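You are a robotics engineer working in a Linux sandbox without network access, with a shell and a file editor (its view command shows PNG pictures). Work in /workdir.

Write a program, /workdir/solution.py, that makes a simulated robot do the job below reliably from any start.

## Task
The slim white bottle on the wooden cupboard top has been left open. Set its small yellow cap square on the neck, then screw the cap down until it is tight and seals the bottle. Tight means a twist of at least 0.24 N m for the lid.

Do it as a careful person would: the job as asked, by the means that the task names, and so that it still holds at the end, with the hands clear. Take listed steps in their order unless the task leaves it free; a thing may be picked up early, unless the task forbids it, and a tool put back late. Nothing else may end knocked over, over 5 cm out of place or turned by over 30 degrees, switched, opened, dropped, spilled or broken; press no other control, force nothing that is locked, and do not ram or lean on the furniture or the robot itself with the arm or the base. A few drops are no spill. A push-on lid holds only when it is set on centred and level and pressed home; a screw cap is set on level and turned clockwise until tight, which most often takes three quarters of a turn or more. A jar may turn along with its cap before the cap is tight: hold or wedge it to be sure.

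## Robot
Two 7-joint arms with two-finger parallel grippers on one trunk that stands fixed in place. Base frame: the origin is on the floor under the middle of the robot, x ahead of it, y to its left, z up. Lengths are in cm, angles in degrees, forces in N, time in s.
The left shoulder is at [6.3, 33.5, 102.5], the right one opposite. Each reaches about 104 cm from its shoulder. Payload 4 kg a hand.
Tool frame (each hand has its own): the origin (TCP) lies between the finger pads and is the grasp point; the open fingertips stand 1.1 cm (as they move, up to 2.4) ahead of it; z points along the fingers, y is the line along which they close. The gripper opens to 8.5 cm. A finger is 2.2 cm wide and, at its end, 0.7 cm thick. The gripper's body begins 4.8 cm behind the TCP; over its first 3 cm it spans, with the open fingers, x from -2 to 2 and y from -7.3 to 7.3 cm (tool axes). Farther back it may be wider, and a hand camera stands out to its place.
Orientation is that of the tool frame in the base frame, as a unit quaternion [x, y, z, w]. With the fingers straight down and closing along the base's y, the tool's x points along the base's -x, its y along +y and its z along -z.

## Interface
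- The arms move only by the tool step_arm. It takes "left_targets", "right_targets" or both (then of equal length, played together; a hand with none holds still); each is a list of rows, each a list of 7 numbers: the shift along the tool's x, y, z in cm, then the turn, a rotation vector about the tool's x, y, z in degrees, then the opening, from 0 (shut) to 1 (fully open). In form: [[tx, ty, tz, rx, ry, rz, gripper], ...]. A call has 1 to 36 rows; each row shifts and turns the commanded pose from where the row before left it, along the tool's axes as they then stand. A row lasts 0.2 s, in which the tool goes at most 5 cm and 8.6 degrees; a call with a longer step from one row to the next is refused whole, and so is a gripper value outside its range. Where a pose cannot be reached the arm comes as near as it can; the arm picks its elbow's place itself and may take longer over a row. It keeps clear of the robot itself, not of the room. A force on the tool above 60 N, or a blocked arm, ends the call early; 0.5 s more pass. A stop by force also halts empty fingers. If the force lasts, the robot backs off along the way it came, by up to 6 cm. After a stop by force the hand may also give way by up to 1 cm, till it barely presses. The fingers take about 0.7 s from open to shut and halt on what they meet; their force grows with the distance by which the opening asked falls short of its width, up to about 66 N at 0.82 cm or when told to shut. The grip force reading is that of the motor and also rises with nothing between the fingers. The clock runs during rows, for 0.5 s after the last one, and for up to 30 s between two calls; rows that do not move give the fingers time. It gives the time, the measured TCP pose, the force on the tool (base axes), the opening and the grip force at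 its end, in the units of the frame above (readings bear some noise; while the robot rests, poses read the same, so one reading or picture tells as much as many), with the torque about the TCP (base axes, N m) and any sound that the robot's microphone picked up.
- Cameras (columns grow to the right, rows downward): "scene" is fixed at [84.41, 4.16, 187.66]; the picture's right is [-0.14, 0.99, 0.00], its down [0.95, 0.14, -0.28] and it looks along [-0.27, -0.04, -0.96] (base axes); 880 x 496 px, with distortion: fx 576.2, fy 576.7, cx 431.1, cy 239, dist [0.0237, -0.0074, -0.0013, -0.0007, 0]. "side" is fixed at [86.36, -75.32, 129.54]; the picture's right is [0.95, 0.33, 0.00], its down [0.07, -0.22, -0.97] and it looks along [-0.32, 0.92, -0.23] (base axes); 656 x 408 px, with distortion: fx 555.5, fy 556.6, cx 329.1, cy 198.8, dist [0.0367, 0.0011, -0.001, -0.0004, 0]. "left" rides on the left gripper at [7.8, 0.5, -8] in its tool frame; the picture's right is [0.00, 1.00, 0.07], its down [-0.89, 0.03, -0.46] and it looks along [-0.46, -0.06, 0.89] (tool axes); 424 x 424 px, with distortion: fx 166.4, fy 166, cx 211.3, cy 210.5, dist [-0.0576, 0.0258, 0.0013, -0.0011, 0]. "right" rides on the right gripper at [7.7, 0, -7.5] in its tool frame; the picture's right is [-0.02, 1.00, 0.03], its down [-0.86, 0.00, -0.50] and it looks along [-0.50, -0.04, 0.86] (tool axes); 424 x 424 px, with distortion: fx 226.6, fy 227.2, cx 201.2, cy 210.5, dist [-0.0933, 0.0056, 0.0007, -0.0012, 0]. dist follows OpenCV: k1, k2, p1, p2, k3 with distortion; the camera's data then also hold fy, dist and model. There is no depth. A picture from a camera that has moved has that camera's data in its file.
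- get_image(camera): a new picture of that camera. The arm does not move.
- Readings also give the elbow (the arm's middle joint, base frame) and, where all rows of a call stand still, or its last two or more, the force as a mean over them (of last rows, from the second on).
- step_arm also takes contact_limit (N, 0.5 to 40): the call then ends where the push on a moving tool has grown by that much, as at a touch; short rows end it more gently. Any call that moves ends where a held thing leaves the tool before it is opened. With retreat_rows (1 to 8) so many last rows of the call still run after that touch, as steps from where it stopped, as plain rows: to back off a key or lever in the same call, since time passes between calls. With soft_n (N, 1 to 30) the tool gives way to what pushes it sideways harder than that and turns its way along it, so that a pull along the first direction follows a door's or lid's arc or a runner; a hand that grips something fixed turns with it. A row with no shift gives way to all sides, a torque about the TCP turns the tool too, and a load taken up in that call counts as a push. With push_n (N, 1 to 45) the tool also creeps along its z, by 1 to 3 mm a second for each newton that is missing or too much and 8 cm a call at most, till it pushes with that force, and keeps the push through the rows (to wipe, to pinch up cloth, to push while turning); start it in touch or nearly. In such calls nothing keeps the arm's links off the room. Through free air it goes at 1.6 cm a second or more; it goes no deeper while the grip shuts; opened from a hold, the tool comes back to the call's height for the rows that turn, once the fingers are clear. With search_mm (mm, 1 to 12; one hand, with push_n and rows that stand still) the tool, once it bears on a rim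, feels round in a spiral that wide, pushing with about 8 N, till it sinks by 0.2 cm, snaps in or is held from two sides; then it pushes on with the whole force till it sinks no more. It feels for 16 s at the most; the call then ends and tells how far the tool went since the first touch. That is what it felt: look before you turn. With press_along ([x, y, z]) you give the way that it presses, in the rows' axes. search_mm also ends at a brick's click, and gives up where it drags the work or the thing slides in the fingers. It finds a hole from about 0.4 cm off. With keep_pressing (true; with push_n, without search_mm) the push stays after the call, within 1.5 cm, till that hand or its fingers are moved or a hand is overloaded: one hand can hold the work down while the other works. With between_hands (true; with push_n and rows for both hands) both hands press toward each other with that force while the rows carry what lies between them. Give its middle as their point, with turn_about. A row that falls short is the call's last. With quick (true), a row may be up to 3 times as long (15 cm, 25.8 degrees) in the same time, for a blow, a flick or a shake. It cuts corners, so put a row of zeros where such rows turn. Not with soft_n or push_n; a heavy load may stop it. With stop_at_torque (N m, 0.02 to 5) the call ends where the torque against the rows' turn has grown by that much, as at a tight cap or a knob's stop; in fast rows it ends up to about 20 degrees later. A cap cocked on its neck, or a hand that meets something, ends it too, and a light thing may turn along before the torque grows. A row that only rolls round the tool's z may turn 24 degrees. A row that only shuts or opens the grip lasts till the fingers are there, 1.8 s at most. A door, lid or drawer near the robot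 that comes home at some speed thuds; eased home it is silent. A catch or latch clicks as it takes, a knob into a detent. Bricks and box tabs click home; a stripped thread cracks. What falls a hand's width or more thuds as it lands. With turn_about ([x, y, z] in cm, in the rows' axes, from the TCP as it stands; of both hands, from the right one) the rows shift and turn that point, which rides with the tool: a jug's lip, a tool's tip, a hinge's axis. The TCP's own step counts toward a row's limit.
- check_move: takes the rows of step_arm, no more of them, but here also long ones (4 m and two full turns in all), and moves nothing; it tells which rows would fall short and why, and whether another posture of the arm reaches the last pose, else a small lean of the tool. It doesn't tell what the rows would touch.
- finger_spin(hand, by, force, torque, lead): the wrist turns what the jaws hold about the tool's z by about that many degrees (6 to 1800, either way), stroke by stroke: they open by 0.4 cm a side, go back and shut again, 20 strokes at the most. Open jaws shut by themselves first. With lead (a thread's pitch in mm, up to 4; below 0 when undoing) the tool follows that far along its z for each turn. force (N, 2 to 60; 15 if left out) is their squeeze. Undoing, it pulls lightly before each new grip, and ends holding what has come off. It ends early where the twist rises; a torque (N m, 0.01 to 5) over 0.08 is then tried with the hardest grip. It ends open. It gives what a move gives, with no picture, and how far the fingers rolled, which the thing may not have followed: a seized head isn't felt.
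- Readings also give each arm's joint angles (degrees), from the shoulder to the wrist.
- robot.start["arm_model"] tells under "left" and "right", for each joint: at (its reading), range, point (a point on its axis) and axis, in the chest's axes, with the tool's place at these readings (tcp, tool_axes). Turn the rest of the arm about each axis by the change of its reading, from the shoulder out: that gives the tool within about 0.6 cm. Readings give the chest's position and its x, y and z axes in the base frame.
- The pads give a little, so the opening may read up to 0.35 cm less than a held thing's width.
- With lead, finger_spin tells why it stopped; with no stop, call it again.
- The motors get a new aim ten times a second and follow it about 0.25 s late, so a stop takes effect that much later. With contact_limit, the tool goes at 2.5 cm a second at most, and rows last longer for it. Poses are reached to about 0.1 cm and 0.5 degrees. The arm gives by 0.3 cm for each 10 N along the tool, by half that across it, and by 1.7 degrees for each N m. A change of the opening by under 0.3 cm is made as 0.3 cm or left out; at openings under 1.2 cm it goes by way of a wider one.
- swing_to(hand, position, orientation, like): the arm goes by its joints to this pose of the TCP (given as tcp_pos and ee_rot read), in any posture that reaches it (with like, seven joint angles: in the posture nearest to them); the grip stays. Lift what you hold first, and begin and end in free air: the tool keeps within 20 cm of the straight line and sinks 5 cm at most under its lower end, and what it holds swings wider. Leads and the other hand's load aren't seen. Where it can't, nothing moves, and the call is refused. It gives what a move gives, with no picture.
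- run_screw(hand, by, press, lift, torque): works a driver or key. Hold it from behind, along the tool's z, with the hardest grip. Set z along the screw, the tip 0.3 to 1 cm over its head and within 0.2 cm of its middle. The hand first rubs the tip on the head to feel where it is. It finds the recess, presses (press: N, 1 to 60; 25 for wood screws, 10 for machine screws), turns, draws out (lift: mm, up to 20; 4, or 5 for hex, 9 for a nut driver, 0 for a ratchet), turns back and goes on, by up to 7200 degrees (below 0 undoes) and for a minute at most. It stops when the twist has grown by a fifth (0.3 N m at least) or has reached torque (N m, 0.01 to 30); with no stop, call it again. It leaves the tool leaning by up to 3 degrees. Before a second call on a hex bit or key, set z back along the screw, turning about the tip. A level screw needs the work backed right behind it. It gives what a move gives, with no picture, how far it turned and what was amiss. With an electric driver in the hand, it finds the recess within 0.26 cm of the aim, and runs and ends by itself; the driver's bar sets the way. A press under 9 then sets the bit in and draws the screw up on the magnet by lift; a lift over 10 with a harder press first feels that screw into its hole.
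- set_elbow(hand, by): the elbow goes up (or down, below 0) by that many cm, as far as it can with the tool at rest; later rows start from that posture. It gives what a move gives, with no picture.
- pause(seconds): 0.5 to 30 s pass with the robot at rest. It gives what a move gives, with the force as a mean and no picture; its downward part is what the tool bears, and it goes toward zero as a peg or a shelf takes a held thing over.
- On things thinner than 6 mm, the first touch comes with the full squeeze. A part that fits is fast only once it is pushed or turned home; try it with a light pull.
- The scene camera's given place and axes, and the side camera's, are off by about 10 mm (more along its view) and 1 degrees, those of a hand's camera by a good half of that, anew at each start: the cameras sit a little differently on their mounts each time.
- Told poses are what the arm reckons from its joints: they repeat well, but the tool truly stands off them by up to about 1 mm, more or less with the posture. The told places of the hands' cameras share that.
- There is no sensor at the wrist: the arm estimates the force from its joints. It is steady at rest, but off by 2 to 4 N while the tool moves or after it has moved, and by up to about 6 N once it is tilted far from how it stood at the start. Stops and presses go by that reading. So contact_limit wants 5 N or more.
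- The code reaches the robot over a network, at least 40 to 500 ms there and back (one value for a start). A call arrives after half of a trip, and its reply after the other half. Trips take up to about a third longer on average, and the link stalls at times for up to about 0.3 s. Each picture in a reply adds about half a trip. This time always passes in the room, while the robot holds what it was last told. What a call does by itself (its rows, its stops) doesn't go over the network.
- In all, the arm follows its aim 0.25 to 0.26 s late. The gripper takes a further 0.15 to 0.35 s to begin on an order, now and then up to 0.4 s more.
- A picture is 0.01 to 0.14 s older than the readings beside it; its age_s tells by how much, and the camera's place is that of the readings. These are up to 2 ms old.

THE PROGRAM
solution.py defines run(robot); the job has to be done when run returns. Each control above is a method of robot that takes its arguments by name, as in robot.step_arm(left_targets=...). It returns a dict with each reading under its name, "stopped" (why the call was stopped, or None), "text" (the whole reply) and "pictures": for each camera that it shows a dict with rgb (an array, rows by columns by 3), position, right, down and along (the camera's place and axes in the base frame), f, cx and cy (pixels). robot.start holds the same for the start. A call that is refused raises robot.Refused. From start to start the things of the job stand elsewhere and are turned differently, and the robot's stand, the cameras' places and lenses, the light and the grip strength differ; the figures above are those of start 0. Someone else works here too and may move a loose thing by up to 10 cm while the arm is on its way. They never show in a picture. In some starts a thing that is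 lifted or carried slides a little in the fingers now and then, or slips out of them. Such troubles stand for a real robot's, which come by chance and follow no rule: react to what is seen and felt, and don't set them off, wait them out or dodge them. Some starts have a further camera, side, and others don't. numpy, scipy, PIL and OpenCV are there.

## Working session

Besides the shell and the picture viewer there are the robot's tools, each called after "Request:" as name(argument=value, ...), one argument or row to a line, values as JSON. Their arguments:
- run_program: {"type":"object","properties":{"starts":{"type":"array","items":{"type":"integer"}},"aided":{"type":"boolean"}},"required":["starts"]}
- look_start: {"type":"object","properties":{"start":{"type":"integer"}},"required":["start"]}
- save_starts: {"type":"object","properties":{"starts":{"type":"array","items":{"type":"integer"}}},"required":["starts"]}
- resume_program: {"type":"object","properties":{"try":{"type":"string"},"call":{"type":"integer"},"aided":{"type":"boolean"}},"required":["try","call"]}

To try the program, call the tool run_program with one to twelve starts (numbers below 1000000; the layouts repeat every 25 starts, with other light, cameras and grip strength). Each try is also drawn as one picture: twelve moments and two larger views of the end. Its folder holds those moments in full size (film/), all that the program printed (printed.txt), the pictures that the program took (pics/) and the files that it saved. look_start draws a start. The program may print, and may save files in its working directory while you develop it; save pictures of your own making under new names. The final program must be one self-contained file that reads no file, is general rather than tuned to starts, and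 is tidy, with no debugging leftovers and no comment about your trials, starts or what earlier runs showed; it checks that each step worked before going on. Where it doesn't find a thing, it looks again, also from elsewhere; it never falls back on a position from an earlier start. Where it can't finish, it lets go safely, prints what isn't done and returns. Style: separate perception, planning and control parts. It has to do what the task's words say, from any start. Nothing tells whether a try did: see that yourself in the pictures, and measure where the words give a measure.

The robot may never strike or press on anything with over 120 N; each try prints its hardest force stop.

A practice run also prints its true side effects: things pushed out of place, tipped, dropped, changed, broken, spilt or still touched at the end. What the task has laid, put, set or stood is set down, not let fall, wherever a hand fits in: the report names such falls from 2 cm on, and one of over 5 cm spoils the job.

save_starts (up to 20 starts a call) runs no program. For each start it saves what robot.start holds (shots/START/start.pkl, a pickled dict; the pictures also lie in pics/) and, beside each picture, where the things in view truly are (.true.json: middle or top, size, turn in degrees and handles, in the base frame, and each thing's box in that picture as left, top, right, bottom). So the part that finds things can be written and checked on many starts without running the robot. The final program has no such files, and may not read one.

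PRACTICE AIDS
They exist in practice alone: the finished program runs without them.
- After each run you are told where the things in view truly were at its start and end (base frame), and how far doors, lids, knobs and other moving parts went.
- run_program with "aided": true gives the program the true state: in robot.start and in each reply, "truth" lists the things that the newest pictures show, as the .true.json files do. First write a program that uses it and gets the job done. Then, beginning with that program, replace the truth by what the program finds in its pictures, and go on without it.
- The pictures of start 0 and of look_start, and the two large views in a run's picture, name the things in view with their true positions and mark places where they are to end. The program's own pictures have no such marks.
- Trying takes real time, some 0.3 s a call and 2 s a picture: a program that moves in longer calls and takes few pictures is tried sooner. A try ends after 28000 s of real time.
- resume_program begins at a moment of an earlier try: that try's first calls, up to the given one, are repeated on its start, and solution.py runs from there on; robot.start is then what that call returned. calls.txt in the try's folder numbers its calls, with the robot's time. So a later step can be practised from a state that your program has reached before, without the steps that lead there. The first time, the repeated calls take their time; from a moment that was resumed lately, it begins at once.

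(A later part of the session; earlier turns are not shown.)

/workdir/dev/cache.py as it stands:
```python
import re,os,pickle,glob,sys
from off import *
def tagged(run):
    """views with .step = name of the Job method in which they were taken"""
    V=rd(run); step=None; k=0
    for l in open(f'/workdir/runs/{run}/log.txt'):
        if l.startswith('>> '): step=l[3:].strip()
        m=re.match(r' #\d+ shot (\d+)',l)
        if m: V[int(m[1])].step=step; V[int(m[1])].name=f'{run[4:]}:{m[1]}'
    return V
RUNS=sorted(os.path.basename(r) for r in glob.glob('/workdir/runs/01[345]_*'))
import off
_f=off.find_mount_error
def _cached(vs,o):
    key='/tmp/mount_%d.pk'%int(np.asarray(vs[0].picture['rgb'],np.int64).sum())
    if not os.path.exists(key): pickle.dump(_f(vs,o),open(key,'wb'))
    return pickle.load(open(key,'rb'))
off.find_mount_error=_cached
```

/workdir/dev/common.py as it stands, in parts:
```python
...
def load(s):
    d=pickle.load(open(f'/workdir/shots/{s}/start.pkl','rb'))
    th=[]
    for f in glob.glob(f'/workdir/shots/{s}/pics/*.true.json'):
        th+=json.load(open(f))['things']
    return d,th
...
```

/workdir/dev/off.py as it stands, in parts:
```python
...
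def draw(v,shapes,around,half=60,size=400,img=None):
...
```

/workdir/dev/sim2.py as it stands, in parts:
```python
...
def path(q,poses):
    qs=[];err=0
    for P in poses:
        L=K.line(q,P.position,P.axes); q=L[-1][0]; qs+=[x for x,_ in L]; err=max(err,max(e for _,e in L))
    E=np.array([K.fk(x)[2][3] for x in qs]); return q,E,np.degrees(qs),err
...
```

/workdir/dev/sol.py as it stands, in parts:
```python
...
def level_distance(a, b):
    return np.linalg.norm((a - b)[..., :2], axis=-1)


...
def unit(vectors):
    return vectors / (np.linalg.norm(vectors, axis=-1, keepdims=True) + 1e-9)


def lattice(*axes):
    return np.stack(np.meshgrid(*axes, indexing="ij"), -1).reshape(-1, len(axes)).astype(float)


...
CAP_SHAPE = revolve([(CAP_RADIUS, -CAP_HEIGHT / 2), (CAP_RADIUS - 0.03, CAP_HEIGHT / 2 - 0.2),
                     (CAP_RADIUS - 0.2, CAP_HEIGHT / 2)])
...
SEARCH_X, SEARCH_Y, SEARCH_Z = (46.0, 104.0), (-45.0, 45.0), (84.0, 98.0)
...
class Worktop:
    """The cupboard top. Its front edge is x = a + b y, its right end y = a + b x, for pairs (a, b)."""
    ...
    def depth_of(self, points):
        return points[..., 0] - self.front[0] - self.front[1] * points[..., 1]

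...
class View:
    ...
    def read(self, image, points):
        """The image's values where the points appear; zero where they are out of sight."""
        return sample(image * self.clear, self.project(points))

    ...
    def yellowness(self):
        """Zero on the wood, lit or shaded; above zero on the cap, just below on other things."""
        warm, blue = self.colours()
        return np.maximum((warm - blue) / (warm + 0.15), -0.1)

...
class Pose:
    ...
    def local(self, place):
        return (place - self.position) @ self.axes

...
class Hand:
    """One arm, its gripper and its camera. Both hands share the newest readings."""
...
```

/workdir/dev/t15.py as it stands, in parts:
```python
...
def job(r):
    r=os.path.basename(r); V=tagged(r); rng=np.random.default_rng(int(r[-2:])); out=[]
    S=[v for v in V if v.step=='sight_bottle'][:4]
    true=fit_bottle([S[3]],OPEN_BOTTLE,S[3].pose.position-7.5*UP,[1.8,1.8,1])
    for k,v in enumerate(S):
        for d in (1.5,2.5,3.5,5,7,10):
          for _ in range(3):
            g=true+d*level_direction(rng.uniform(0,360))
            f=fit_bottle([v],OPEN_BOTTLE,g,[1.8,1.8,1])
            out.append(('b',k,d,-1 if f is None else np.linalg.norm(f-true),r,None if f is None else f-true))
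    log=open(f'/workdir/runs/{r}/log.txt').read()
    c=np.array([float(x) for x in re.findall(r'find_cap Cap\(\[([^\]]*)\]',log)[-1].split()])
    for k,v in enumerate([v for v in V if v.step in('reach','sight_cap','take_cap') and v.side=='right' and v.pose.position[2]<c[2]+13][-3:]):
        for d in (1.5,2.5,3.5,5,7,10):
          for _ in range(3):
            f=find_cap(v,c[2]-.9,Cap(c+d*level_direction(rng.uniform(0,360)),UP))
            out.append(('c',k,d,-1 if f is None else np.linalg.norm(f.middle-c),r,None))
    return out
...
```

Request:
run_program(
  starts=[52,55,56,58,60,61],
  aided=true,
)

```text
start 52: the program ran to its end; ended at 361 s after 236 calls; force stops 0; side effects: none; picture: runs/034_start52/film.png
truly, at the start (base frame, cm): micellar water bottle middle [67.0, 5.4, 97.3], turned 44.0 degrees; teaspoon middle [66.4, -25.9, 91.3], turned 172.0 degrees; mug middle [68.0, -35.2, 95.4], turned -40.0 degrees; lid middle [74.5, -7.2, 91.5], turned 95.0 degrees
truly, at the end (base frame, cm): micellar water bottle middle [67.0, 5.4, 97.3], turned 43.0 degrees; lid middle [78.3, 17.6, 98.1], turned -78.0 degrees; lid middle [77.4, 24.4, 98.1], turned -121.0 degrees; oil dropper bottle middle [78.3, 17.6, 94.6], turned -78.0 degrees; oil dropper bottle middle [77.4, 24.4, 94.6], turned -121.0 degrees; lid middle [55.8, 2.3, 92.0], turned 43.0 degrees; scent diffuser mist key middle [77.7, 37.2, 94.3], slid to -0.0 (shut 0.0, open 0.2); scent diffuser lid middle [85.7, 40.6, 103.4], turned to -0.0 degrees (shut 0.0, open 80.0); scent diffuser middle [83.9, 40.5, 95.8], turned -87.0 degrees; teaspoon middle [66.4, -25.9, 91.3], turned 172.0 degrees; mug middle [68.0, -35.2, 95.4], turned -40.0 degrees; mint tea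 box middle [98.4, 11.2, 145.6], turned -92.0 degrees; camomile box middle [97.4, 22.9, 145.6], turned -90.0 degrees
truly, parts that move: scent diffuser mist key slides from 0 (shut) to 2 (open) mm: -0 at the start, -0 to -0 on the way, -0 at the end; scent diffuser lid turns from 0 (shut) to 80 (open) degrees: -0 at the start, -0 to -0 on the way, -0 at the end; kettle lid turns from 0 (shut) to 82 (open) degrees: -0 at the start, -0 to -0 on the way, -0 at the end; kettle switch turns from 0 (shut) to 14 (open) degrees: 0 at the start, 0 to 0 on the way, 0 at the end
TEST drop [-1.32  2.01  0.  ]
Trying again: test drop
Trying again: the cap is not where it was
Trying again: the cap is not where it was
Trying again: the cap is not where it was
Trying again: the cap is not where it was
Trying again: the cap is not where it was
Trying again: the cap is not where it was
Trying again: the cap is not where it was
Trying again: the cap is not where it was
Trying again: the cap is not where it was
Trying again: the cap is not where it was
Trying again: the cap is not where it was
Not done: the cap is not on the bottle (the cap is not where it was).

start 55: the program ran to its end; ended at 501 s after 254 calls; force stops 0; side effects: none; picture: runs/034_start55/film.png
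truly, at the start (base frame, cm): micellar water bottle middle [84.3, -19.4, 96.9], turned -2.0 degrees; teaspoon middle [62.5, -38.1, 90.9], turned 139.0 degrees
truly, at the end (base frame, cm): micellar water bottle middle [84.3, -19.4, 96.9], turned 1.0 degrees; scent diffuser mist key middle [85.2, 25.2, 93.9], slid to -0.0 (shut 0.0, open 0.2); scent diffuser lid middle [93.3, 28.3, 103.0], turned to -0.0 degrees (shut 0.0, open 80.0); scent diffuser middle [91.6, 28.3, 95.4], turned -89.0 degrees; lid middle [84.3, -19.4, 103.0], turned -159.0 degrees; lid middle [100.3, 7.9, 97.7], turned -49.0 degrees; lid middle [100.6, 2.7, 97.7], turned -95.0 degrees; oil dropper bottle middle [100.3, 7.9, 94.2], turned -49.0 degrees; oil dropper bottle middle [100.6, 2.7, 94.2], turned -95.0 degrees
truly, parts that move: scent diffuser mist key slides from 0 (shut) to 2 (open) mm: -0 at the start, -0 to -0 on the way, -0 at the end; scent diffuser lid turns from 0 (shut) to 80 (open) degrees: -0 at the start, -0 to -0 on the way, -0 at the end
TEST drop [-0.51  0.87  0.  ]
Trying again: test drop
The cap is tight: 0.60 N m after 273 degrees.
Done: the bottle stands closed in its place.

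start 56: the program ran to its end; ended at 1015 s after 560 calls; force stops 0; side effects: none; picture: runs/034_start56/film.png
truly, at the start (base frame, cm): micellar water bottle middle [89.9, -15.8, 97.3], turned 10.0 degrees; teaspoon middle [59.2, -30.1, 91.4], turned 158.0 degrees; mug middle [60.4, -45.7, 95.4], turned -98.0 degrees; lid middle [74.3, -13.8, 91.6], turned 82.0 degrees
truly, at the end (base frame, cm): micellar water bottle middle [90.0, -16.0, 97.3], turned 7.0 degrees; scent diffuser mist key middle [84.3, 28.2, 94.4], slid to -0.0 (shut 0.0, open 0.2); scent diffuser lid middle [92.7, 30.7, 103.5], turned to -0.0 degrees (shut 0.0, open 80.0); scent diffuser middle [90.9, 30.8, 95.9], turned -93.0 degrees; lid middle [99.1, 9.4, 98.1], turned -57.0 degrees; lid middle [98.3, 3.8, 98.1], turned -77.0 degrees; teaspoon middle [59.2, -30.1, 91.4], turned 158.0 degrees; lid middle [90.0, -16.0, 103.4], turned 35.0 degrees; oil dropper bottle middle [99.1, 9.4, 94.7], turned -57.0 degrees; oil dropper bottle middle [98.3, 3.8, 94.7], turned -77.0 degrees
truly, parts that move: scent diffuser mist key slides from 0 (shut) to 2 (open) mm: -0 at the start, -0 to -0 on the way, -0 at the end; scent diffuser lid turns from 0 (shut) to 80 (open) degrees: -0 at the start, -0 to -0 on the way, -0 at the end
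TEST drop [-0.88  0.59  0.  ]
Trying again: test drop
Trying again: a held thing left the fingers
Trying again: a held thing left the fingers
Trying again: a held thing left the fingers
The cap is tight: 0.42 N m after 272 degrees.
Done: the bottle stands closed in its place.

start 58: the program ran to its end; ended at 150 s after 89 calls; force stops 0; side effects: nail remover/cap is still touched; picture: runs/034_start58/film.png
truly, at the start (base frame, cm): micellar water bottle middle [76.2, -17.6, 98.4], turned -46.0 degrees; lid middle [66.1, -19.1, 92.7], turned 83.0 degrees; teaspoon middle [58.2, -34.1, 92.5], turned 176.0 degrees; lid middle [87.3, 4.9, 99.2], turned -119.0 degrees
truly, at the end (base frame, cm): micellar water bottle middle [61.2, -6.1, 98.4], turned -56.0 degrees; lid middle [63.3, 20.7, 120.5], turned -30.0 degrees; scent diffuser mist key middle [81.1, 24.6, 95.5], slid to -0.0 (shut 0.0, open 0.2); lid middle [87.3, 4.9, 99.2], turned -119.0 degrees; scent diffuser lid middle [89.6, 26.8, 104.6], turned to -0.0 degrees (shut 0.0, open 80.0); lid middle [89.7, 10.4, 99.2], turned -125.0 degrees; oil dropper bottle middle [87.3, 4.9, 95.8], turned -119.0 degrees; oil dropper bottle middle [89.7, 10.4, 95.8], turned -125.0 degrees; teaspoon middle [58.2, -34.1, 92.5], turned 176.0 degrees; scent diffuser middle [87.8, 27.0, 97.0], turned -95.0 degrees; mug middle [59.0, -47.6, 96.5], turned -128.0 degrees; scent diffuser plug middle [107.5, 16.2, 103.3], turned -95.0 degrees
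truly, parts that move: scent diffuser mist key slides from 0 (shut) to 2 (open) mm: -0 at the start, -0 to -0 on the way, -0 at the end; scent diffuser lid turns from 0 (shut) to 80 (open) degrees: -0 at the start, -0 to -0 on the way, -0 at the end
TEST drop [-0.33  2.17  0.  ]
Trying again: test drop
Not done: the cap is not on the bottle (the cap is nowhere to be seen on the top).

start 60: the program ran to its end; ended at 600 s after 323 calls; force stops 0; side effects: none; picture: runs/034_start60/film.png
truly, at the start (base frame, cm): micellar water bottle middle [77.8, 10.6, 97.4], turned -45.0 degrees; teaspoon middle [56.9, -28.3, 91.4], turned -162.0 degrees; lid middle [71.1, -1.5, 91.6], turned 41.0 degrees
truly, at the end (base frame, cm): micellar water bottle middle [77.8, 10.6, 97.4], turned -48.0 degrees; lid middle [77.8, 10.6, 103.5], turned -1.0 degrees; lid middle [87.2, 19.2, 98.2], turned -139.0 degrees; lid middle [88.1, 12.5, 98.2], turned -117.0 degrees; oil dropper bottle middle [87.2, 19.2, 94.7], turned -139.0 degrees; oil dropper bottle middle [88.1, 12.5, 94.7], turned -117.0 degrees; scent diffuser mist key middle [84.3, 33.0, 94.4], slid to -0.0 (shut 0.0, open 0.2); scent diffuser lid middle [92.6, 35.5, 103.5], turned to -0.0 degrees (shut 0.0, open 80.0); teaspoon middle [56.9, -28.3, 91.4], turned -162.0 degrees; scent diffuser middle [90.9, 35.6, 95.9], turned -94.0 degrees
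truly, parts that move: scent diffuser mist key slides from 0 (shut) to 2 (open) mm: -0 at the start, -0 to -0 on the way, -0 at the end; scent diffuser lid turns from 0 (shut) to 80 (open) degrees: -0 at the start, -0 to -0 on the way, -0 at the end; kettle lid turns from 0 (shut) to 82 (open) degrees: -0 at the start, -0 to -0 on the way, -0 at the end
TEST drop [-1.06  0.26  0.  ]
Trying again: test drop
Trying again: a held thing left the fingers
The cap is tight: 0.47 N m after 273 degrees.
Done: the bottle stands closed in its place.

start 61: the program ran to its end; ended at 162 s after 95 calls; force stops 0; side effects: nail remover/cap on the floor; picture: runs/034_start61/film.png
truly, at the start (base frame, cm): micellar water bottle middle [87.5, -18.7, 97.5], turned 22.0 degrees; mug middle [59.4, -49.0, 95.6], turned -104.0 degrees; teaspoon middle [65.3, -39.8, 91.6], turned 146.0 degrees; lid middle [70.7, -20.7, 91.8], turned 74.0 degrees
truly, at the end (base frame, cm): micellar water bottle middle [63.1, -9.2, 97.5], turned 10.0 degrees; scent diffuser mist key middle [87.3, 21.1, 94.6], slid to -0.0 (shut 0.0, open 0.2); scent diffuser lid middle [95.6, 23.6, 103.7], turned to -0.0 degrees (shut 0.0, open 80.0); lid middle [96.1, 6.4, 98.3], turned -64.0 degrees; lid middle [94.8, 0.7, 98.3], turned -48.0 degrees; scent diffuser middle [93.9, 23.7, 96.1], turned -93.0 degrees; mug middle [59.4, -49.0, 95.6], turned -104.0 degrees; teaspoon middle [65.3, -39.8, 91.6], turned 146.0 degrees; oil dropper bottle middle [96.1, 6.4, 94.9], turned -64.0 degrees; oil dropper bottle middle [94.8, 0.7, 94.9], turned -48.0 degrees
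truly, parts that move: scent diffuser mist key slides from 0 (shut) to 2 (open) mm: -0 at the start, -0 to -0 on the way, -0 at the end; scent diffuser lid turns from 0 (shut) to 80 (open) degrees: -0 at the start, -0 to -0 on the way, -0 at the end
TEST drop [-1.05  0.8   0.  ]
Trying again: test drop
Not done: the cap is not on the bottle (the cap is nowhere to be seen on the top).
```

```bash
cd /workdir/dev; cat > v.py <<'EOF'
from cache import *
for s in (52,55,56,58,60,61):
    r=f'034_start{s}'; V=tagged(r); log=open(f'/workdir/runs/{r}/log.txt').read()
    k=int(re.search(r'shot (\d+)',log[log.index('test drop'):])[1]); last=None; print(r)
    for i,v in enumerate(V[k:k+14]):
        L=Hand(None,v.d,'left').pose
        if v.cap is None: 
            print('  -',end=''); continue
        if last is None or np.linalg.norm(v.cap-last)>.5: print('  ',k+i,v.step,'cap',v.cap,'tilt',v.ct['tilt'],'in left',L.local(v.cap),'left',L.position)
        last=v.cap
    print('  ',re.findall(r'spot_cap (.*) \d',log[log.index('test drop'):])[:9])
EOF
python3 v.py
```

```text
034_start52
   23 reach cap [ 54.6   4.4 101.1] tilt 159 in left [ 2.46  0.   -5.72] left [57.93  0.05 98.14]
   ['None', '[ 62.   -22.6   91.74]', '[ 62.   -21.8   91.74]', '[ 62.4  -21.    91.74]', '[ 62.8  -22.2   91.74]', 'None', '[ 66.8  -28.2   91.74]', '[ 66.4  -28.2   91.74]', '[ 67.6  -27.8   91.74]']
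034_start55
   21 reach cap [ 61.5  -4.7 100.3] tilt 111 in left [ 2.32 -0.85 -3.72] left [62.94 -8.01 97.67]
   27 scan_for_cap cap [60.4  0.1 91.1] tilt 180 in left [-23.8   13.34  11.54] left [ 64.06  14.01 117.  ]
   ['None', 'None', 'None', 'None', 'None', '[60.4   0.2  91.35]', '[59.6  -0.2  91.24]', '[60.8   0.2  91.24]', '[60.8   0.2  91.24]']
034_start56
   21 reach cap [ 59.7  -2.4 100.4] tilt 125 in left [ 1.93  0.32 -3.72] left [62.08 -5.04 98.15]
  -  -  -  -  -  -  -  -   ['None', 'None', 'None', 'None', 'None', 'None', '[56.    1.4  91.77]', '[55.2   0.6  91.83]', '[56.4   1.4  91.83]']
034_start58
   21 reach cap [ 61.7  -0.7 101.9] tilt 137 in left [ 2.21 -3.6  -4.27] left [61.14 -6.09 99.31]
   27 scan_for_cap cap [ 62.7  20.8 120.5] tilt 133 in left [ 2.09 -4.86 -5.62] left [ 63.97  14.03 117.01]
   ['None', 'None', 'None', 'None', 'None', 'None', 'None', 'None', 'None']
034_start60
   23 reach cap [ 59.   -3.1 100.6] tilt 127 in left [ 2.08  1.09 -3.63] left [61.95 -5.19 98.23]
   29 scan_for_cap cap [55.4 -2.  91.6] tilt 180 in left [-23.92  18.13   8.67] left [ 63.99  14.02 117.01]
   ['None', 'None', 'None', 'None', 'None', '[54.8  -2.2  91.84]', '[54.4  -2.2  91.81]', '[55.6  -1.8  91.81]', '[55.6  -1.8  91.81]']
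034_start61
   23 reach cap [ 60.5  -6.5 100.7] tilt 120 in left [ 2.02  0.52 -3.81] left [63.07 -9.1  98.36]
  -  -  -  -  -   ['None', 'None', 'None', 'None', 'None', 'None', 'None', 'None', 'None']
```

View /workdir/runs/034_start58/film.png

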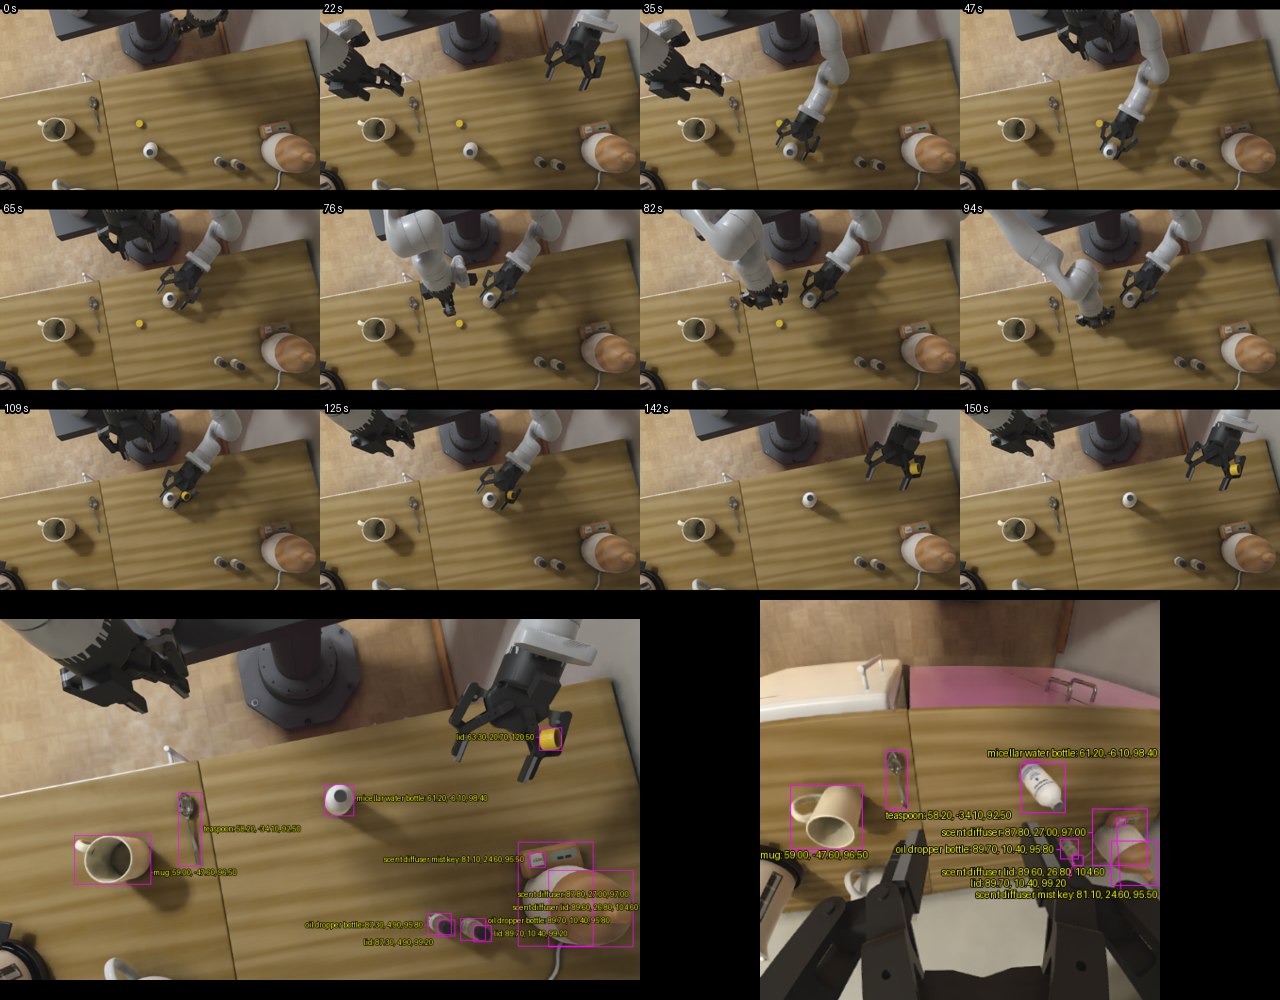

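```bash
cd /workdir/dev; cat > t18.py <<'EOF'
from cache import *
from multiprocessing import Pool
def lik(view,spots,variant):
    yellow, sight = view.yellowness(), unit(spots - view.position)
    down = unit(np.cross(sight, view.axes[:, 0])); right = np.cross(down, sight)
    def ring(radius):
        return np.sort([view.read(yellow, spots + radius * (np.cos(a) * right + np.sin(a) * down)) for a in np.radians(range(0, 360, 45))], axis=0)
    if variant==0: return ring(0.6).mean(axis=0) - np.maximum(ring(2.4)[-2], 0)
    if variant==1: return ring(0.6).mean(axis=0) - np.maximum(np.maximum(ring(2.4)[-2],ring(4)[-2]), 0)
def job(r):
    r=os.path.basename(r); V=tagged(r); log=open(f'/workdir/runs/{r}/log.txt').read()
    if 'find_cap Cap' not in log: return ''
    c=np.array([float(x) for x in re.findall(r'find_cap Cap\(\[([^\]]*)\]',log)[0].split()])
    fr=np.array([float(x) for x in re.findall(r'find_front_edge \[([^\]]*)\]',log)[0].split()]); top=Worktop(c[2]-.9,fr,None)
    spots = lattice(np.arange(*SEARCH_X, 0.4), np.arange(*SEARCH_Y, 0.4), [top.height + 1.1]); spots=spots[top.depth_of(spots)>-1]
    near=level_distance(spots,c)<3; line=r[-2:]
    for v in V[5:7]:
        for var in (0,1):
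            L=lik(v,spots,var); line+=' %.2f/%.2f'%(L[near].max(),L[~near].max())
        line+=' |'
    return line
R=Pool(2).map(job,sorted(glob.glob('/workdir/runs/02[79]*')+glob.glob('/workdir/runs/031*')))
R=[r for r in R if r]
for i in range(0,len(R),2): print(*R[i:i+2],sep='    ')
V=tagged('034_start52'); v=V[25]
cv2.imwrite('/workdir/pics/a.png',np.hstack([draw(v,[(CAP_SHAPE+[62,-22.6,91.7],(0,0,255))],np.array([62,-15,91.]),half=110,size=500,img=i) for i in (None,v.yellowness()*2+.2)]))
EOF
python3 t18.py
```

```text
10 0.38/0.07 0.38/0.07 | 0.38/0.09 0.38/0.04 |    26 0.43/0.12 0.42/0.10 | 0.46/0.16 0.43/0.11 |
28 0.37/0.06 0.37/0.05 | 0.39/0.07 0.39/0.06 |    30 0.46/0.06 0.46/0.05 | 0.47/0.06 0.47/0.04 |
32 0.25/0.08 0.25/0.06 | 0.24/0.07 0.24/0.05 |    34 0.54/0.09 0.51/0.08 | 0.55/0.11 0.55/0.09 |
35 0.51/0.08 0.51/0.06 | 0.51/0.09 0.51/0.08 |    36 0.38/0.09 0.38/0.07 | 0.39/0.09 0.38/0.07 |
37 0.24/0.10 0.24/0.05 | 0.27/0.11 0.27/0.07 |    38 0.28/0.08 0.28/0.07 | 0.30/0.10 0.30/0.08 |
39 0.45/0.16 0.45/0.16 | 0.44/0.15 0.44/0.14 |    33 0.35/0.07 0.34/0.06 | 0.38/0.07 0.38/0.07 |
35 0.51/0.08 0.51/0.06 | 0.52/0.09 0.52/0.08 |    41 0.37/0.09 0.37/0.05 | 0.34/0.10 0.34/0.09 |
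42 0.50/0.10 0.50/0.10 | 0.51/0.12 0.51/0.12 |    43 0.57/0.10 0.55/0.10 | 0.55/0.09 0.53/0.07 |
44 0.27/0.09 0.27/0.05 | 0.21/0.10 0.21/0.07 |    45 0.43/0.10 0.43/0.06 | 0.43/0.12 0.43/0.08 |
47 0.41/0.08 0.41/0.07 | 0.45/0.09 0.45/0.05 |    48 0.56/0.10 0.56/0.09 | 0.58/0.12 0.58/0.11 |
49 0.29/0.07 0.29/0.06 | 0.32/0.08 0.32/0.07 |    50 0.45/0.12 0.43/0.08 | 0.49/0.10 0.46/0.08 |
51 0.52/0.12 0.51/0.09 | 0.55/0.12 0.52/0.09 |    52 0.47/0.17 0.45/0.12 | 0.48/0.18 0.48/0.14 |
53 0.29/0.14 0.29/0.12 | 0.29/0.16 0.29/0.16 |    54 0.32/0.11 0.30/0.07 | 0.34/0.10 0.34/0.09 |
55 0.47/0.10 0.47/0.07 | 0.50/0.13 0.50/0.11 |    56 0.34/0.06 0.30/0.06 | 0.31/0.08 0.31/0.06 |
57 0.32/0.10 0.32/0.09 | 0.32/0.11 0.32/0.08 |    58 0.35/0.10 0.35/0.09 | 0.36/0.13 0.36/0.12 |
59 0.35/0.07 0.33/0.07 | 0.37/0.07 0.37/0.05 |    60 0.55/0.10 0.55/0.08 | 0.59/0.12 0.59/0.09 |
61 0.49/0.14 0.49/0.12 | 0.51/0.14 0.51/0.14 |    62 0.32/0.15 0.32/0.14 | 0.33/0.16 0.33/0.16 |
63 0.42/0.06 0.42/0.05 | 0.43/0.07 0.43/0.06 |
```

View /workdir/pics/a.png

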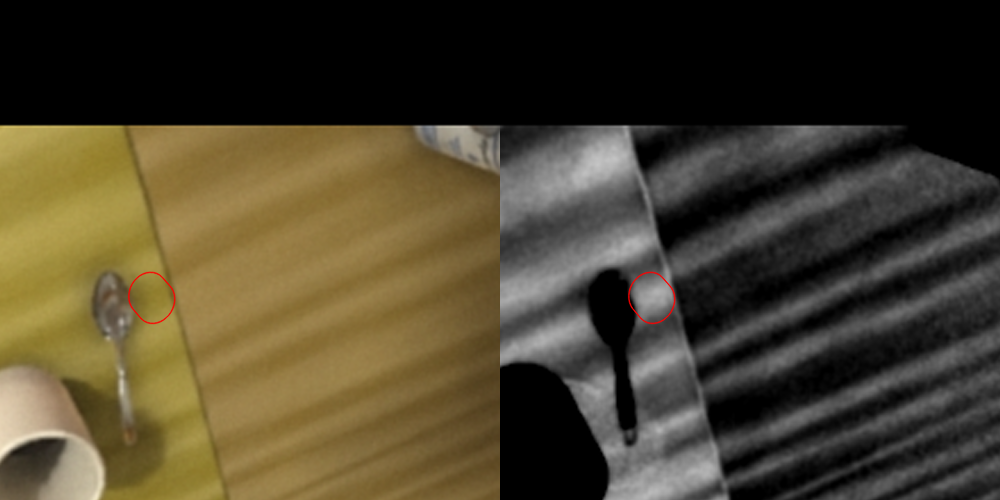

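Request:
save_starts(
  starts=[100,101,102,103,104,105,106,107,108,109,110,111,112,113,114,115,116,117,118,119],
)

```text
shots/100: start.pkl, pics/000_scene.true.json, pics/000_right.true.json, pics/000_left.true.json, pics/000_side.true.json
shots/101: start.pkl, pics/000_scene.true.json, pics/000_right.true.json, pics/000_left.true.json, pics/000_side.true.json
shots/102: start.pkl, pics/000_scene.true.json, pics/000_right.true.json, pics/000_left.true.json, pics/000_side.true.json
shots/103: start.pkl, pics/000_scene.true.json, pics/000_right.true.json, pics/000_left.true.json, pics/000_side.true.json
shots/104: start.pkl, pics/000_scene.true.json, pics/000_right.true.json, pics/000_left.true.json, pics/000_side.true.json
shots/105: start.pkl, pics/000_scene.true.json, pics/000_right.true.json, pics/000_left.true.json, pics/000_side.true.json
shots/106: start.pkl, pics/000_scene.true.json, pics/000_right.true.json, pics/000_left.true.json, pics/000_side.true.json
shots/107: start.pkl, pics/000_scene.true.json, pics/000_right.true.json, pics/000_left.true.json, pics/000_side.true.json
shots/108: start.pkl, pics/000_scene.true.json, pics/000_right.true.json, pics/000_left.true.json, pics/000_side.true.json
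shots/109: start.pkl, pics/000_scene.true.json, pics/000_right.true.json, pics/000_left.true.json, pics/000_side.true.json
shots/110: start.pkl, pics/000_scene.true.json, pics/000_right.true.json, pics/000_left.true.json, pics/000_side.true.json
shots/111: start.pkl, pics/000_scene.true.json, pics/000_right.true.json, pics/000_left.true.json, pics/000_side.true.json
shots/112: start.pkl, pics/000_scene.true.json, pics/000_right.true.json, pics/000_left.true.json, pics/000_side.true.json
shots/113: start.pkl, pics/000_scene.true.json, pics/000_right.true.json, pics/000_left.true.json, pics/000_side.true.json
shots/114: start.pkl, pics/000_scene.true.json, pics/000_right.true.json, pics/000_left.true.json, pics/000_side.true.json
shots/115: start.pkl, pics/000_scene.true.json, pics/000_right.true.json, pics/000_left.true.json, pics/000_side.true.json
shots/116: start.pkl, pics/000_scene.true.json, pics/000_right.true.json, pics/000_left.true.json, pics/000_side.true.json
shots/117: start.pkl, pics/000_scene.true.json, pics/000_right.true.json, pics/000_left.true.json, pics/000_side.true.json
shots/118: start.pkl, pics/000_scene.true.json, pics/000_right.true.json, pics/000_left.true.json, pics/000_side.true.json
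shots/119: start.pkl, pics/000_scene.true.json, pics/000_right.true.json, pics/000_left.true.json, pics/000_side.true.json
```

```bash
cd /workdir; ls shots/100 shots/100/pics; python3 -c "
import json;print(json.dumps(json.load(open('shots/100/pics/000_right.true.json')))[:700])"
```

```text
shots/100:
pics
start.pkl

shots/100/pics:
000_left.json
000_left.png
000_left.true.json
000_right.json
000_right.png
000_right.true.json
000_scene.json
000_scene.png
000_scene.true.json
000_side.json
000_side.png
000_side.true.json
{"time_s": 0.0, "things": [{"name": "micellar water bottle", "centre": [87.6, -4.3, 97.8], "size": [4.8, 4.8, 13.3], "yaw": -103.0, "tilt": 0, "foot_top_z": [91.1, 104.4], "box": [247, 312, 266, 350]}, {"name": "teaspoon", "centre": [65.6, -31.9, 91.8], "size": [14.0, 2.9, 1.4], "yaw": 155.0, "tilt": 0, "foot_top_z": [91.1, 92.6], "handles": [[67.4, -32.7, 91.8]], "box": [160, 248, 180, 278]}]}
```

Request:
save_starts(
  starts=[120,121,122,123,124,125,126,127,128,129,130,131,132,133,134,135,136,137,138,139],
)

```text
shots/120: start.pkl, pics/000_scene.true.json, pics/000_right.true.json, pics/000_left.true.json, pics/000_side.true.json
shots/121: start.pkl, pics/000_scene.true.json, pics/000_right.true.json, pics/000_left.true.json, pics/000_side.true.json
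shots/122: start.pkl, pics/000_scene.true.json, pics/000_right.true.json, pics/000_left.true.json, pics/000_side.true.json
shots/123: start.pkl, pics/000_scene.true.json, pics/000_right.true.json, pics/000_left.true.json, pics/000_side.true.json
shots/124: start.pkl, pics/000_scene.true.json, pics/000_right.true.json, pics/000_left.true.json, pics/000_side.true.json
shots/125: start.pkl, pics/000_scene.true.json, pics/000_right.true.json, pics/000_left.true.json, pics/000_side.true.json
shots/126: start.pkl, pics/000_scene.true.json, pics/000_right.true.json, pics/000_left.true.json, pics/000_side.true.json
shots/127: start.pkl, pics/000_scene.true.json, pics/000_right.true.json, pics/000_left.true.json, pics/000_side.true.json
shots/128: start.pkl, pics/000_scene.true.json, pics/000_right.true.json, pics/000_left.true.json, pics/000_side.true.json
shots/129: start.pkl, pics/000_scene.true.json, pics/000_right.true.json, pics/000_left.true.json, pics/000_side.true.json
shots/130: start.pkl, pics/000_scene.true.json, pics/000_right.true.json, pics/000_left.true.json, pics/000_side.true.json
shots/131: start.pkl, pics/000_scene.true.json, pics/000_right.true.json, pics/000_left.true.json, pics/000_side.true.json
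shots/132: start.pkl, pics/000_scene.true.json, pics/000_right.true.json, pics/000_left.true.json, pics/000_side.true.json
shots/133: start.pkl, pics/000_scene.true.json, pics/000_right.true.json, pics/000_left.true.json, pics/000_side.true.json
shots/134: start.pkl, pics/000_scene.true.json, pics/000_right.true.json, pics/000_left.true.json, pics/000_side.true.json
shots/135: start.pkl, pics/000_scene.true.json, pics/000_right.true.json, pics/000_left.true.json, pics/000_side.true.json
shots/136: start.pkl, pics/000_scene.true.json, pics/000_right.true.json, pics/000_left.true.json, pics/000_side.true.json
shots/137: start.pkl, pics/000_scene.true.json, pics/000_right.true.json, pics/000_left.true.json, pics/000_side.true.json
shots/138: start.pkl, pics/000_scene.true.json, pics/000_right.true.json, pics/000_left.true.json, pics/000_side.true.json
shots/139: start.pkl, pics/000_scene.true.json, pics/000_right.true.json, pics/000_left.true.json, pics/000_side.true.json
```

Request:
save_starts(
  starts=[140,141,142,143,144,145,146,147,148,149,150,151,152,153,154,155,156,157,158,159],
)

```text
shots/140: start.pkl, pics/000_scene.true.json, pics/000_right.true.json, pics/000_left.true.json, pics/000_side.true.json
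shots/141: start.pkl, pics/000_scene.true.json, pics/000_right.true.json, pics/000_left.true.json, pics/000_side.true.json
shots/142: start.pkl, pics/000_scene.true.json, pics/000_right.true.json, pics/000_left.true.json, pics/000_side.true.json
shots/143: start.pkl, pics/000_scene.true.json, pics/000_right.true.json, pics/000_left.true.json, pics/000_side.true.json
shots/144: start.pkl, pics/000_scene.true.json, pics/000_right.true.json, pics/000_left.true.json, pics/000_side.true.json
shots/145: start.pkl, pics/000_scene.true.json, pics/000_right.true.json, pics/000_left.true.json, pics/000_side.true.json
shots/146: start.pkl, pics/000_scene.true.json, pics/000_right.true.json, pics/000_left.true.json, pics/000_side.true.json
shots/147: start.pkl, pics/000_scene.true.json, pics/000_right.true.json, pics/000_left.true.json, pics/000_side.true.json
shots/148: start.pkl, pics/000_scene.true.json, pics/000_right.true.json, pics/000_left.true.json, pics/000_side.true.json
shots/149: start.pkl, pics/000_scene.true.json, pics/000_right.true.json, pics/000_left.true.json, pics/000_side.true.json
shots/150: start.pkl, pics/000_scene.true.json, pics/000_right.true.json, pics/000_left.true.json, pics/000_side.true.json
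shots/151: start.pkl, pics/000_scene.true.json, pics/000_right.true.json, pics/000_left.true.json, pics/000_side.true.json
shots/152: start.pkl, pics/000_scene.true.json, pics/000_right.true.json, pics/000_left.true.json, pics/000_side.true.json
shots/153: start.pkl, pics/000_scene.true.json, pics/000_right.true.json, pics/000_left.true.json, pics/000_side.true.json
shots/154: start.pkl, pics/000_scene.true.json, pics/000_right.true.json, pics/000_left.true.json, pics/000_side.true.json
shots/155: start.pkl, pics/000_scene.true.json, pics/000_right.true.json, pics/000_left.true.json, pics/000_side.true.json
shots/156: start.pkl, pics/000_scene.true.json, pics/000_right.true.json, pics/000_left.true.json, pics/000_side.true.json
shots/157: start.pkl, pics/000_scene.true.json, pics/000_right.true.json, pics/000_left.true.json, pics/000_side.true.json
shots/158: start.pkl, pics/000_scene.true.json, pics/000_right.true.json, pics/000_left.true.json, pics/000_side.true.json
shots/159: start.pkl, pics/000_scene.true.json, pics/000_right.true.json, pics/000_left.true.json, pics/000_side.true.json
```

Request:
save_starts(
  starts=[160,161,162,163,164,165,166,167,168,169,170,171,172,173,174,175,176,177,178,179],
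)

```text
shots/160: start.pkl, pics/000_scene.true.json, pics/000_right.true.json, pics/000_left.true.json, pics/000_side.true.json
shots/161: start.pkl, pics/000_scene.true.json, pics/000_right.true.json, pics/000_left.true.json, pics/000_side.true.json
shots/162: start.pkl, pics/000_scene.true.json, pics/000_right.true.json, pics/000_left.true.json, pics/000_side.true.json
shots/163: start.pkl, pics/000_scene.true.json, pics/000_right.true.json, pics/000_left.true.json, pics/000_side.true.json
shots/164: start.pkl, pics/000_scene.true.json, pics/000_right.true.json, pics/000_left.true.json, pics/000_side.true.json
shots/165: start.pkl, pics/000_scene.true.json, pics/000_right.true.json, pics/000_left.true.json, pics/000_side.true.json
shots/166: start.pkl, pics/000_scene.true.json, pics/000_right.true.json, pics/000_left.true.json, pics/000_side.true.json
shots/167: start.pkl, pics/000_scene.true.json, pics/000_right.true.json, pics/000_left.true.json, pics/000_side.true.json
shots/168: start.pkl, pics/000_scene.true.json, pics/000_right.true.json, pics/000_left.true.json, pics/000_side.true.json
shots/169: start.pkl, pics/000_scene.true.json, pics/000_right.true.json, pics/000_left.true.json, pics/000_side.true.json
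shots/170: start.pkl, pics/000_scene.true.json, pics/000_right.true.json, pics/000_left.true.json, pics/000_side.true.json
shots/171: start.pkl, pics/000_scene.true.json, pics/000_right.true.json, pics/000_left.true.json, pics/000_side.true.json
shots/172: start.pkl, pics/000_scene.true.json, pics/000_right.true.json, pics/000_left.true.json, pics/000_side.true.json
shots/173: start.pkl, pics/000_scene.true.json, pics/000_right.true.json, pics/000_left.true.json, pics/000_side.true.json
shots/174: start.pkl, pics/000_scene.true.json, pics/000_right.true.json, pics/000_left.true.json, pics/000_side.true.json
shots/175: start.pkl, pics/000_scene.true.json, pics/000_right.true.json, pics/000_left.true.json, pics/000_side.true.json
shots/176: start.pkl, pics/000_scene.true.json, pics/000_right.true.json, pics/000_left.true.json, pics/000_side.true.json
shots/177: start.pkl, pics/000_scene.true.json, pics/000_right.true.json, pics/000_left.true.json, pics/000_side.true.json
shots/178: start.pkl, pics/000_scene.true.json, pics/000_right.true.json, pics/000_left.true.json, pics/000_side.true.json
shots/179: start.pkl, pics/000_scene.true.json, pics/000_right.true.json, pics/000_left.true.json, pics/000_side.true.json
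```

Request:
save_starts(
  starts=[180,181,182,183,184,185,186,187,188,189,190,191,192,193,194,195,196,197,198,199],
)

```text
shots/180: start.pkl, pics/000_scene.true.json, pics/000_right.true.json, pics/000_left.true.json, pics/000_side.true.json
shots/181: start.pkl, pics/000_scene.true.json, pics/000_right.true.json, pics/000_left.true.json, pics/000_side.true.json
shots/182: start.pkl, pics/000_scene.true.json, pics/000_right.true.json, pics/000_left.true.json, pics/000_side.true.json
shots/183: start.pkl, pics/000_scene.true.json, pics/000_right.true.json, pics/000_left.true.json, pics/000_side.true.json
shots/184: start.pkl, pics/000_scene.true.json, pics/000_right.true.json, pics/000_left.true.json, pics/000_side.true.json
shots/185: start.pkl, pics/000_scene.true.json, pics/000_right.true.json, pics/000_left.true.json, pics/000_side.true.json
shots/186: start.pkl, pics/000_scene.true.json, pics/000_right.true.json, pics/000_left.true.json, pics/000_side.true.json
shots/187: start.pkl, pics/000_scene.true.json, pics/000_right.true.json, pics/000_left.true.json, pics/000_side.true.json
shots/188: start.pkl, pics/000_scene.true.json, pics/000_right.true.json, pics/000_left.true.json, pics/000_side.true.json
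shots/189: start.pkl, pics/000_scene.true.json, pics/000_right.true.json, pics/000_left.true.json, pics/000_side.true.json
shots/190: start.pkl, pics/000_scene.true.json, pics/000_right.true.json, pics/000_left.true.json, pics/000_side.true.json
shots/191: start.pkl, pics/000_scene.true.json, pics/000_right.true.json, pics/000_left.true.json, pics/000_side.true.json
shots/192: start.pkl, pics/000_scene.true.json, pics/000_right.true.json, pics/000_left.true.json, pics/000_side.true.json
shots/193: start.pkl, pics/000_scene.true.json, pics/000_right.true.json, pics/000_left.true.json, pics/000_side.true.json
shots/194: start.pkl, pics/000_scene.true.json, pics/000_right.true.json, pics/000_left.true.json, pics/000_side.true.json
shots/195: start.pkl, pics/000_scene.true.json, pics/000_right.true.json, pics/000_left.true.json, pics/000_side.true.json
shots/196: start.pkl, pics/000_scene.true.json, pics/000_right.true.json, pics/000_left.true.json, pics/000_side.true.json
shots/197: start.pkl, pics/000_scene.true.json, pics/000_right.true.json, pics/000_left.true.json, pics/000_side.true.json
shots/198: start.pkl, pics/000_scene.true.json, pics/000_right.true.json, pics/000_left.true.json, pics/000_side.true.json
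shots/199: start.pkl, pics/000_scene.true.json, pics/000_right.true.json, pics/000_left.true.json, pics/000_side.true.json
```

Request:
save_starts(
  starts=[200,201,202,203,204,205,206,207,208,209,210,211,212,213,214,215,216,217,218,219],
)

```text
shots/200: start.pkl, pics/000_scene.true.json, pics/000_right.true.json, pics/000_left.true.json, pics/000_side.true.json
shots/201: start.pkl, pics/000_scene.true.json, pics/000_right.true.json, pics/000_left.true.json, pics/000_side.true.json
shots/202: start.pkl, pics/000_scene.true.json, pics/000_right.true.json, pics/000_left.true.json, pics/000_side.true.json
shots/203: start.pkl, pics/000_scene.true.json, pics/000_right.true.json, pics/000_left.true.json, pics/000_side.true.json
shots/204: start.pkl, pics/000_scene.true.json, pics/000_right.true.json, pics/000_left.true.json, pics/000_side.true.json
shots/205: start.pkl, pics/000_scene.true.json, pics/000_right.true.json, pics/000_left.true.json, pics/000_side.true.json
shots/206: start.pkl, pics/000_scene.true.json, pics/000_right.true.json, pics/000_left.true.json, pics/000_side.true.json
shots/207: start.pkl, pics/000_scene.true.json, pics/000_right.true.json, pics/000_left.true.json, pics/000_side.true.json
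shots/208: start.pkl, pics/000_scene.true.json, pics/000_right.true.json, pics/000_left.true.json, pics/000_side.true.json
shots/209: start.pkl, pics/000_scene.true.json, pics/000_right.true.json, pics/000_left.true.json, pics/000_side.true.json
shots/210: start.pkl, pics/000_scene.true.json, pics/000_right.true.json, pics/000_left.true.json, pics/000_side.true.json
shots/211: start.pkl, pics/000_scene.true.json, pics/000_right.true.json, pics/000_left.true.json, pics/000_side.true.json
shots/212: start.pkl, pics/000_scene.true.json, pics/000_right.true.json, pics/000_left.true.json, pics/000_side.true.json
shots/213: start.pkl, pics/000_scene.true.json, pics/000_right.true.json, pics/000_left.true.json, pics/000_side.true.json
shots/214: start.pkl, pics/000_scene.true.json, pics/000_right.true.json, pics/000_left.true.json, pics/000_side.true.json
shots/215: start.pkl, pics/000_scene.true.json, pics/000_right.true.json, pics/000_left.true.json, pics/000_side.true.json
shots/216: start.pkl, pics/000_scene.true.json, pics/000_right.true.json, pics/000_left.true.json, pics/000_side.true.json
shots/217: start.pkl, pics/000_scene.true.json, pics/000_right.true.json, pics/000_left.true.json, pics/000_side.true.json
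shots/218: start.pkl, pics/000_scene.true.json, pics/000_right.true.json, pics/000_left.true.json, pics/000_side.true.json
shots/219: start.pkl, pics/000_scene.true.json, pics/000_right.true.json, pics/000_left.true.json, pics/000_side.true.json
```

Request:
save_starts(
  starts=[220,221,222,223,224,225,226,227,228,229,230,231,232,233,234,235,236,237,238,239],
)

```text
shots/220: start.pkl, pics/000_scene.true.json, pics/000_right.true.json, pics/000_left.true.json, pics/000_side.true.json
shots/221: start.pkl, pics/000_scene.true.json, pics/000_right.true.json, pics/000_left.true.json, pics/000_side.true.json
shots/222: start.pkl, pics/000_scene.true.json, pics/000_right.true.json, pics/000_left.true.json, pics/000_side.true.json
shots/223: start.pkl, pics/000_scene.true.json, pics/000_right.true.json, pics/000_left.true.json, pics/000_side.true.json
shots/224: start.pkl, pics/000_scene.true.json, pics/000_right.true.json, pics/000_left.true.json, pics/000_side.true.json
shots/225: start.pkl, pics/000_scene.true.json, pics/000_right.true.json, pics/000_left.true.json, pics/000_side.true.json
shots/226: start.pkl, pics/000_scene.true.json, pics/000_right.true.json, pics/000_left.true.json, pics/000_side.true.json
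shots/227: start.pkl, pics/000_scene.true.json, pics/000_right.true.json, pics/000_left.true.json, pics/000_side.true.json
shots/228: start.pkl, pics/000_scene.true.json, pics/000_right.true.json, pics/000_left.true.json, pics/000_side.true.json
shots/229: start.pkl, pics/000_scene.true.json, pics/000_right.true.json, pics/000_left.true.json, pics/000_side.true.json
shots/230: start.pkl, pics/000_scene.true.json, pics/000_right.true.json, pics/000_left.true.json, pics/000_side.true.json
shots/231: start.pkl, pics/000_scene.true.json, pics/000_right.true.json, pics/000_left.true.json, pics/000_side.true.json
shots/232: start.pkl, pics/000_scene.true.json, pics/000_right.true.json, pics/000_left.true.json, pics/000_side.true.json
shots/233: start.pkl, pics/000_scene.true.json, pics/000_right.true.json, pics/000_left.true.json, pics/000_side.true.json
shots/234: start.pkl, pics/000_scene.true.json, pics/000_right.true.json, pics/000_left.true.json, pics/000_side.true.json
shots/235: start.pkl, pics/000_scene.true.json, pics/000_right.true.json, pics/000_left.true.json, pics/000_side.true.json
shots/236: start.pkl, pics/000_scene.true.json, pics/000_right.true.json, pics/000_left.true.json, pics/000_side.true.json
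shots/237: start.pkl, pics/000_scene.true.json, pics/000_right.true.json, pics/000_left.true.json, pics/000_side.true.json
shots/238: start.pkl, pics/000_scene.true.json, pics/000_right.true.json, pics/000_left.true.json, pics/000_side.true.json
shots/239: start.pkl, pics/000_scene.true.json, pics/000_right.true.json, pics/000_left.true.json, pics/000_side.true.json
```

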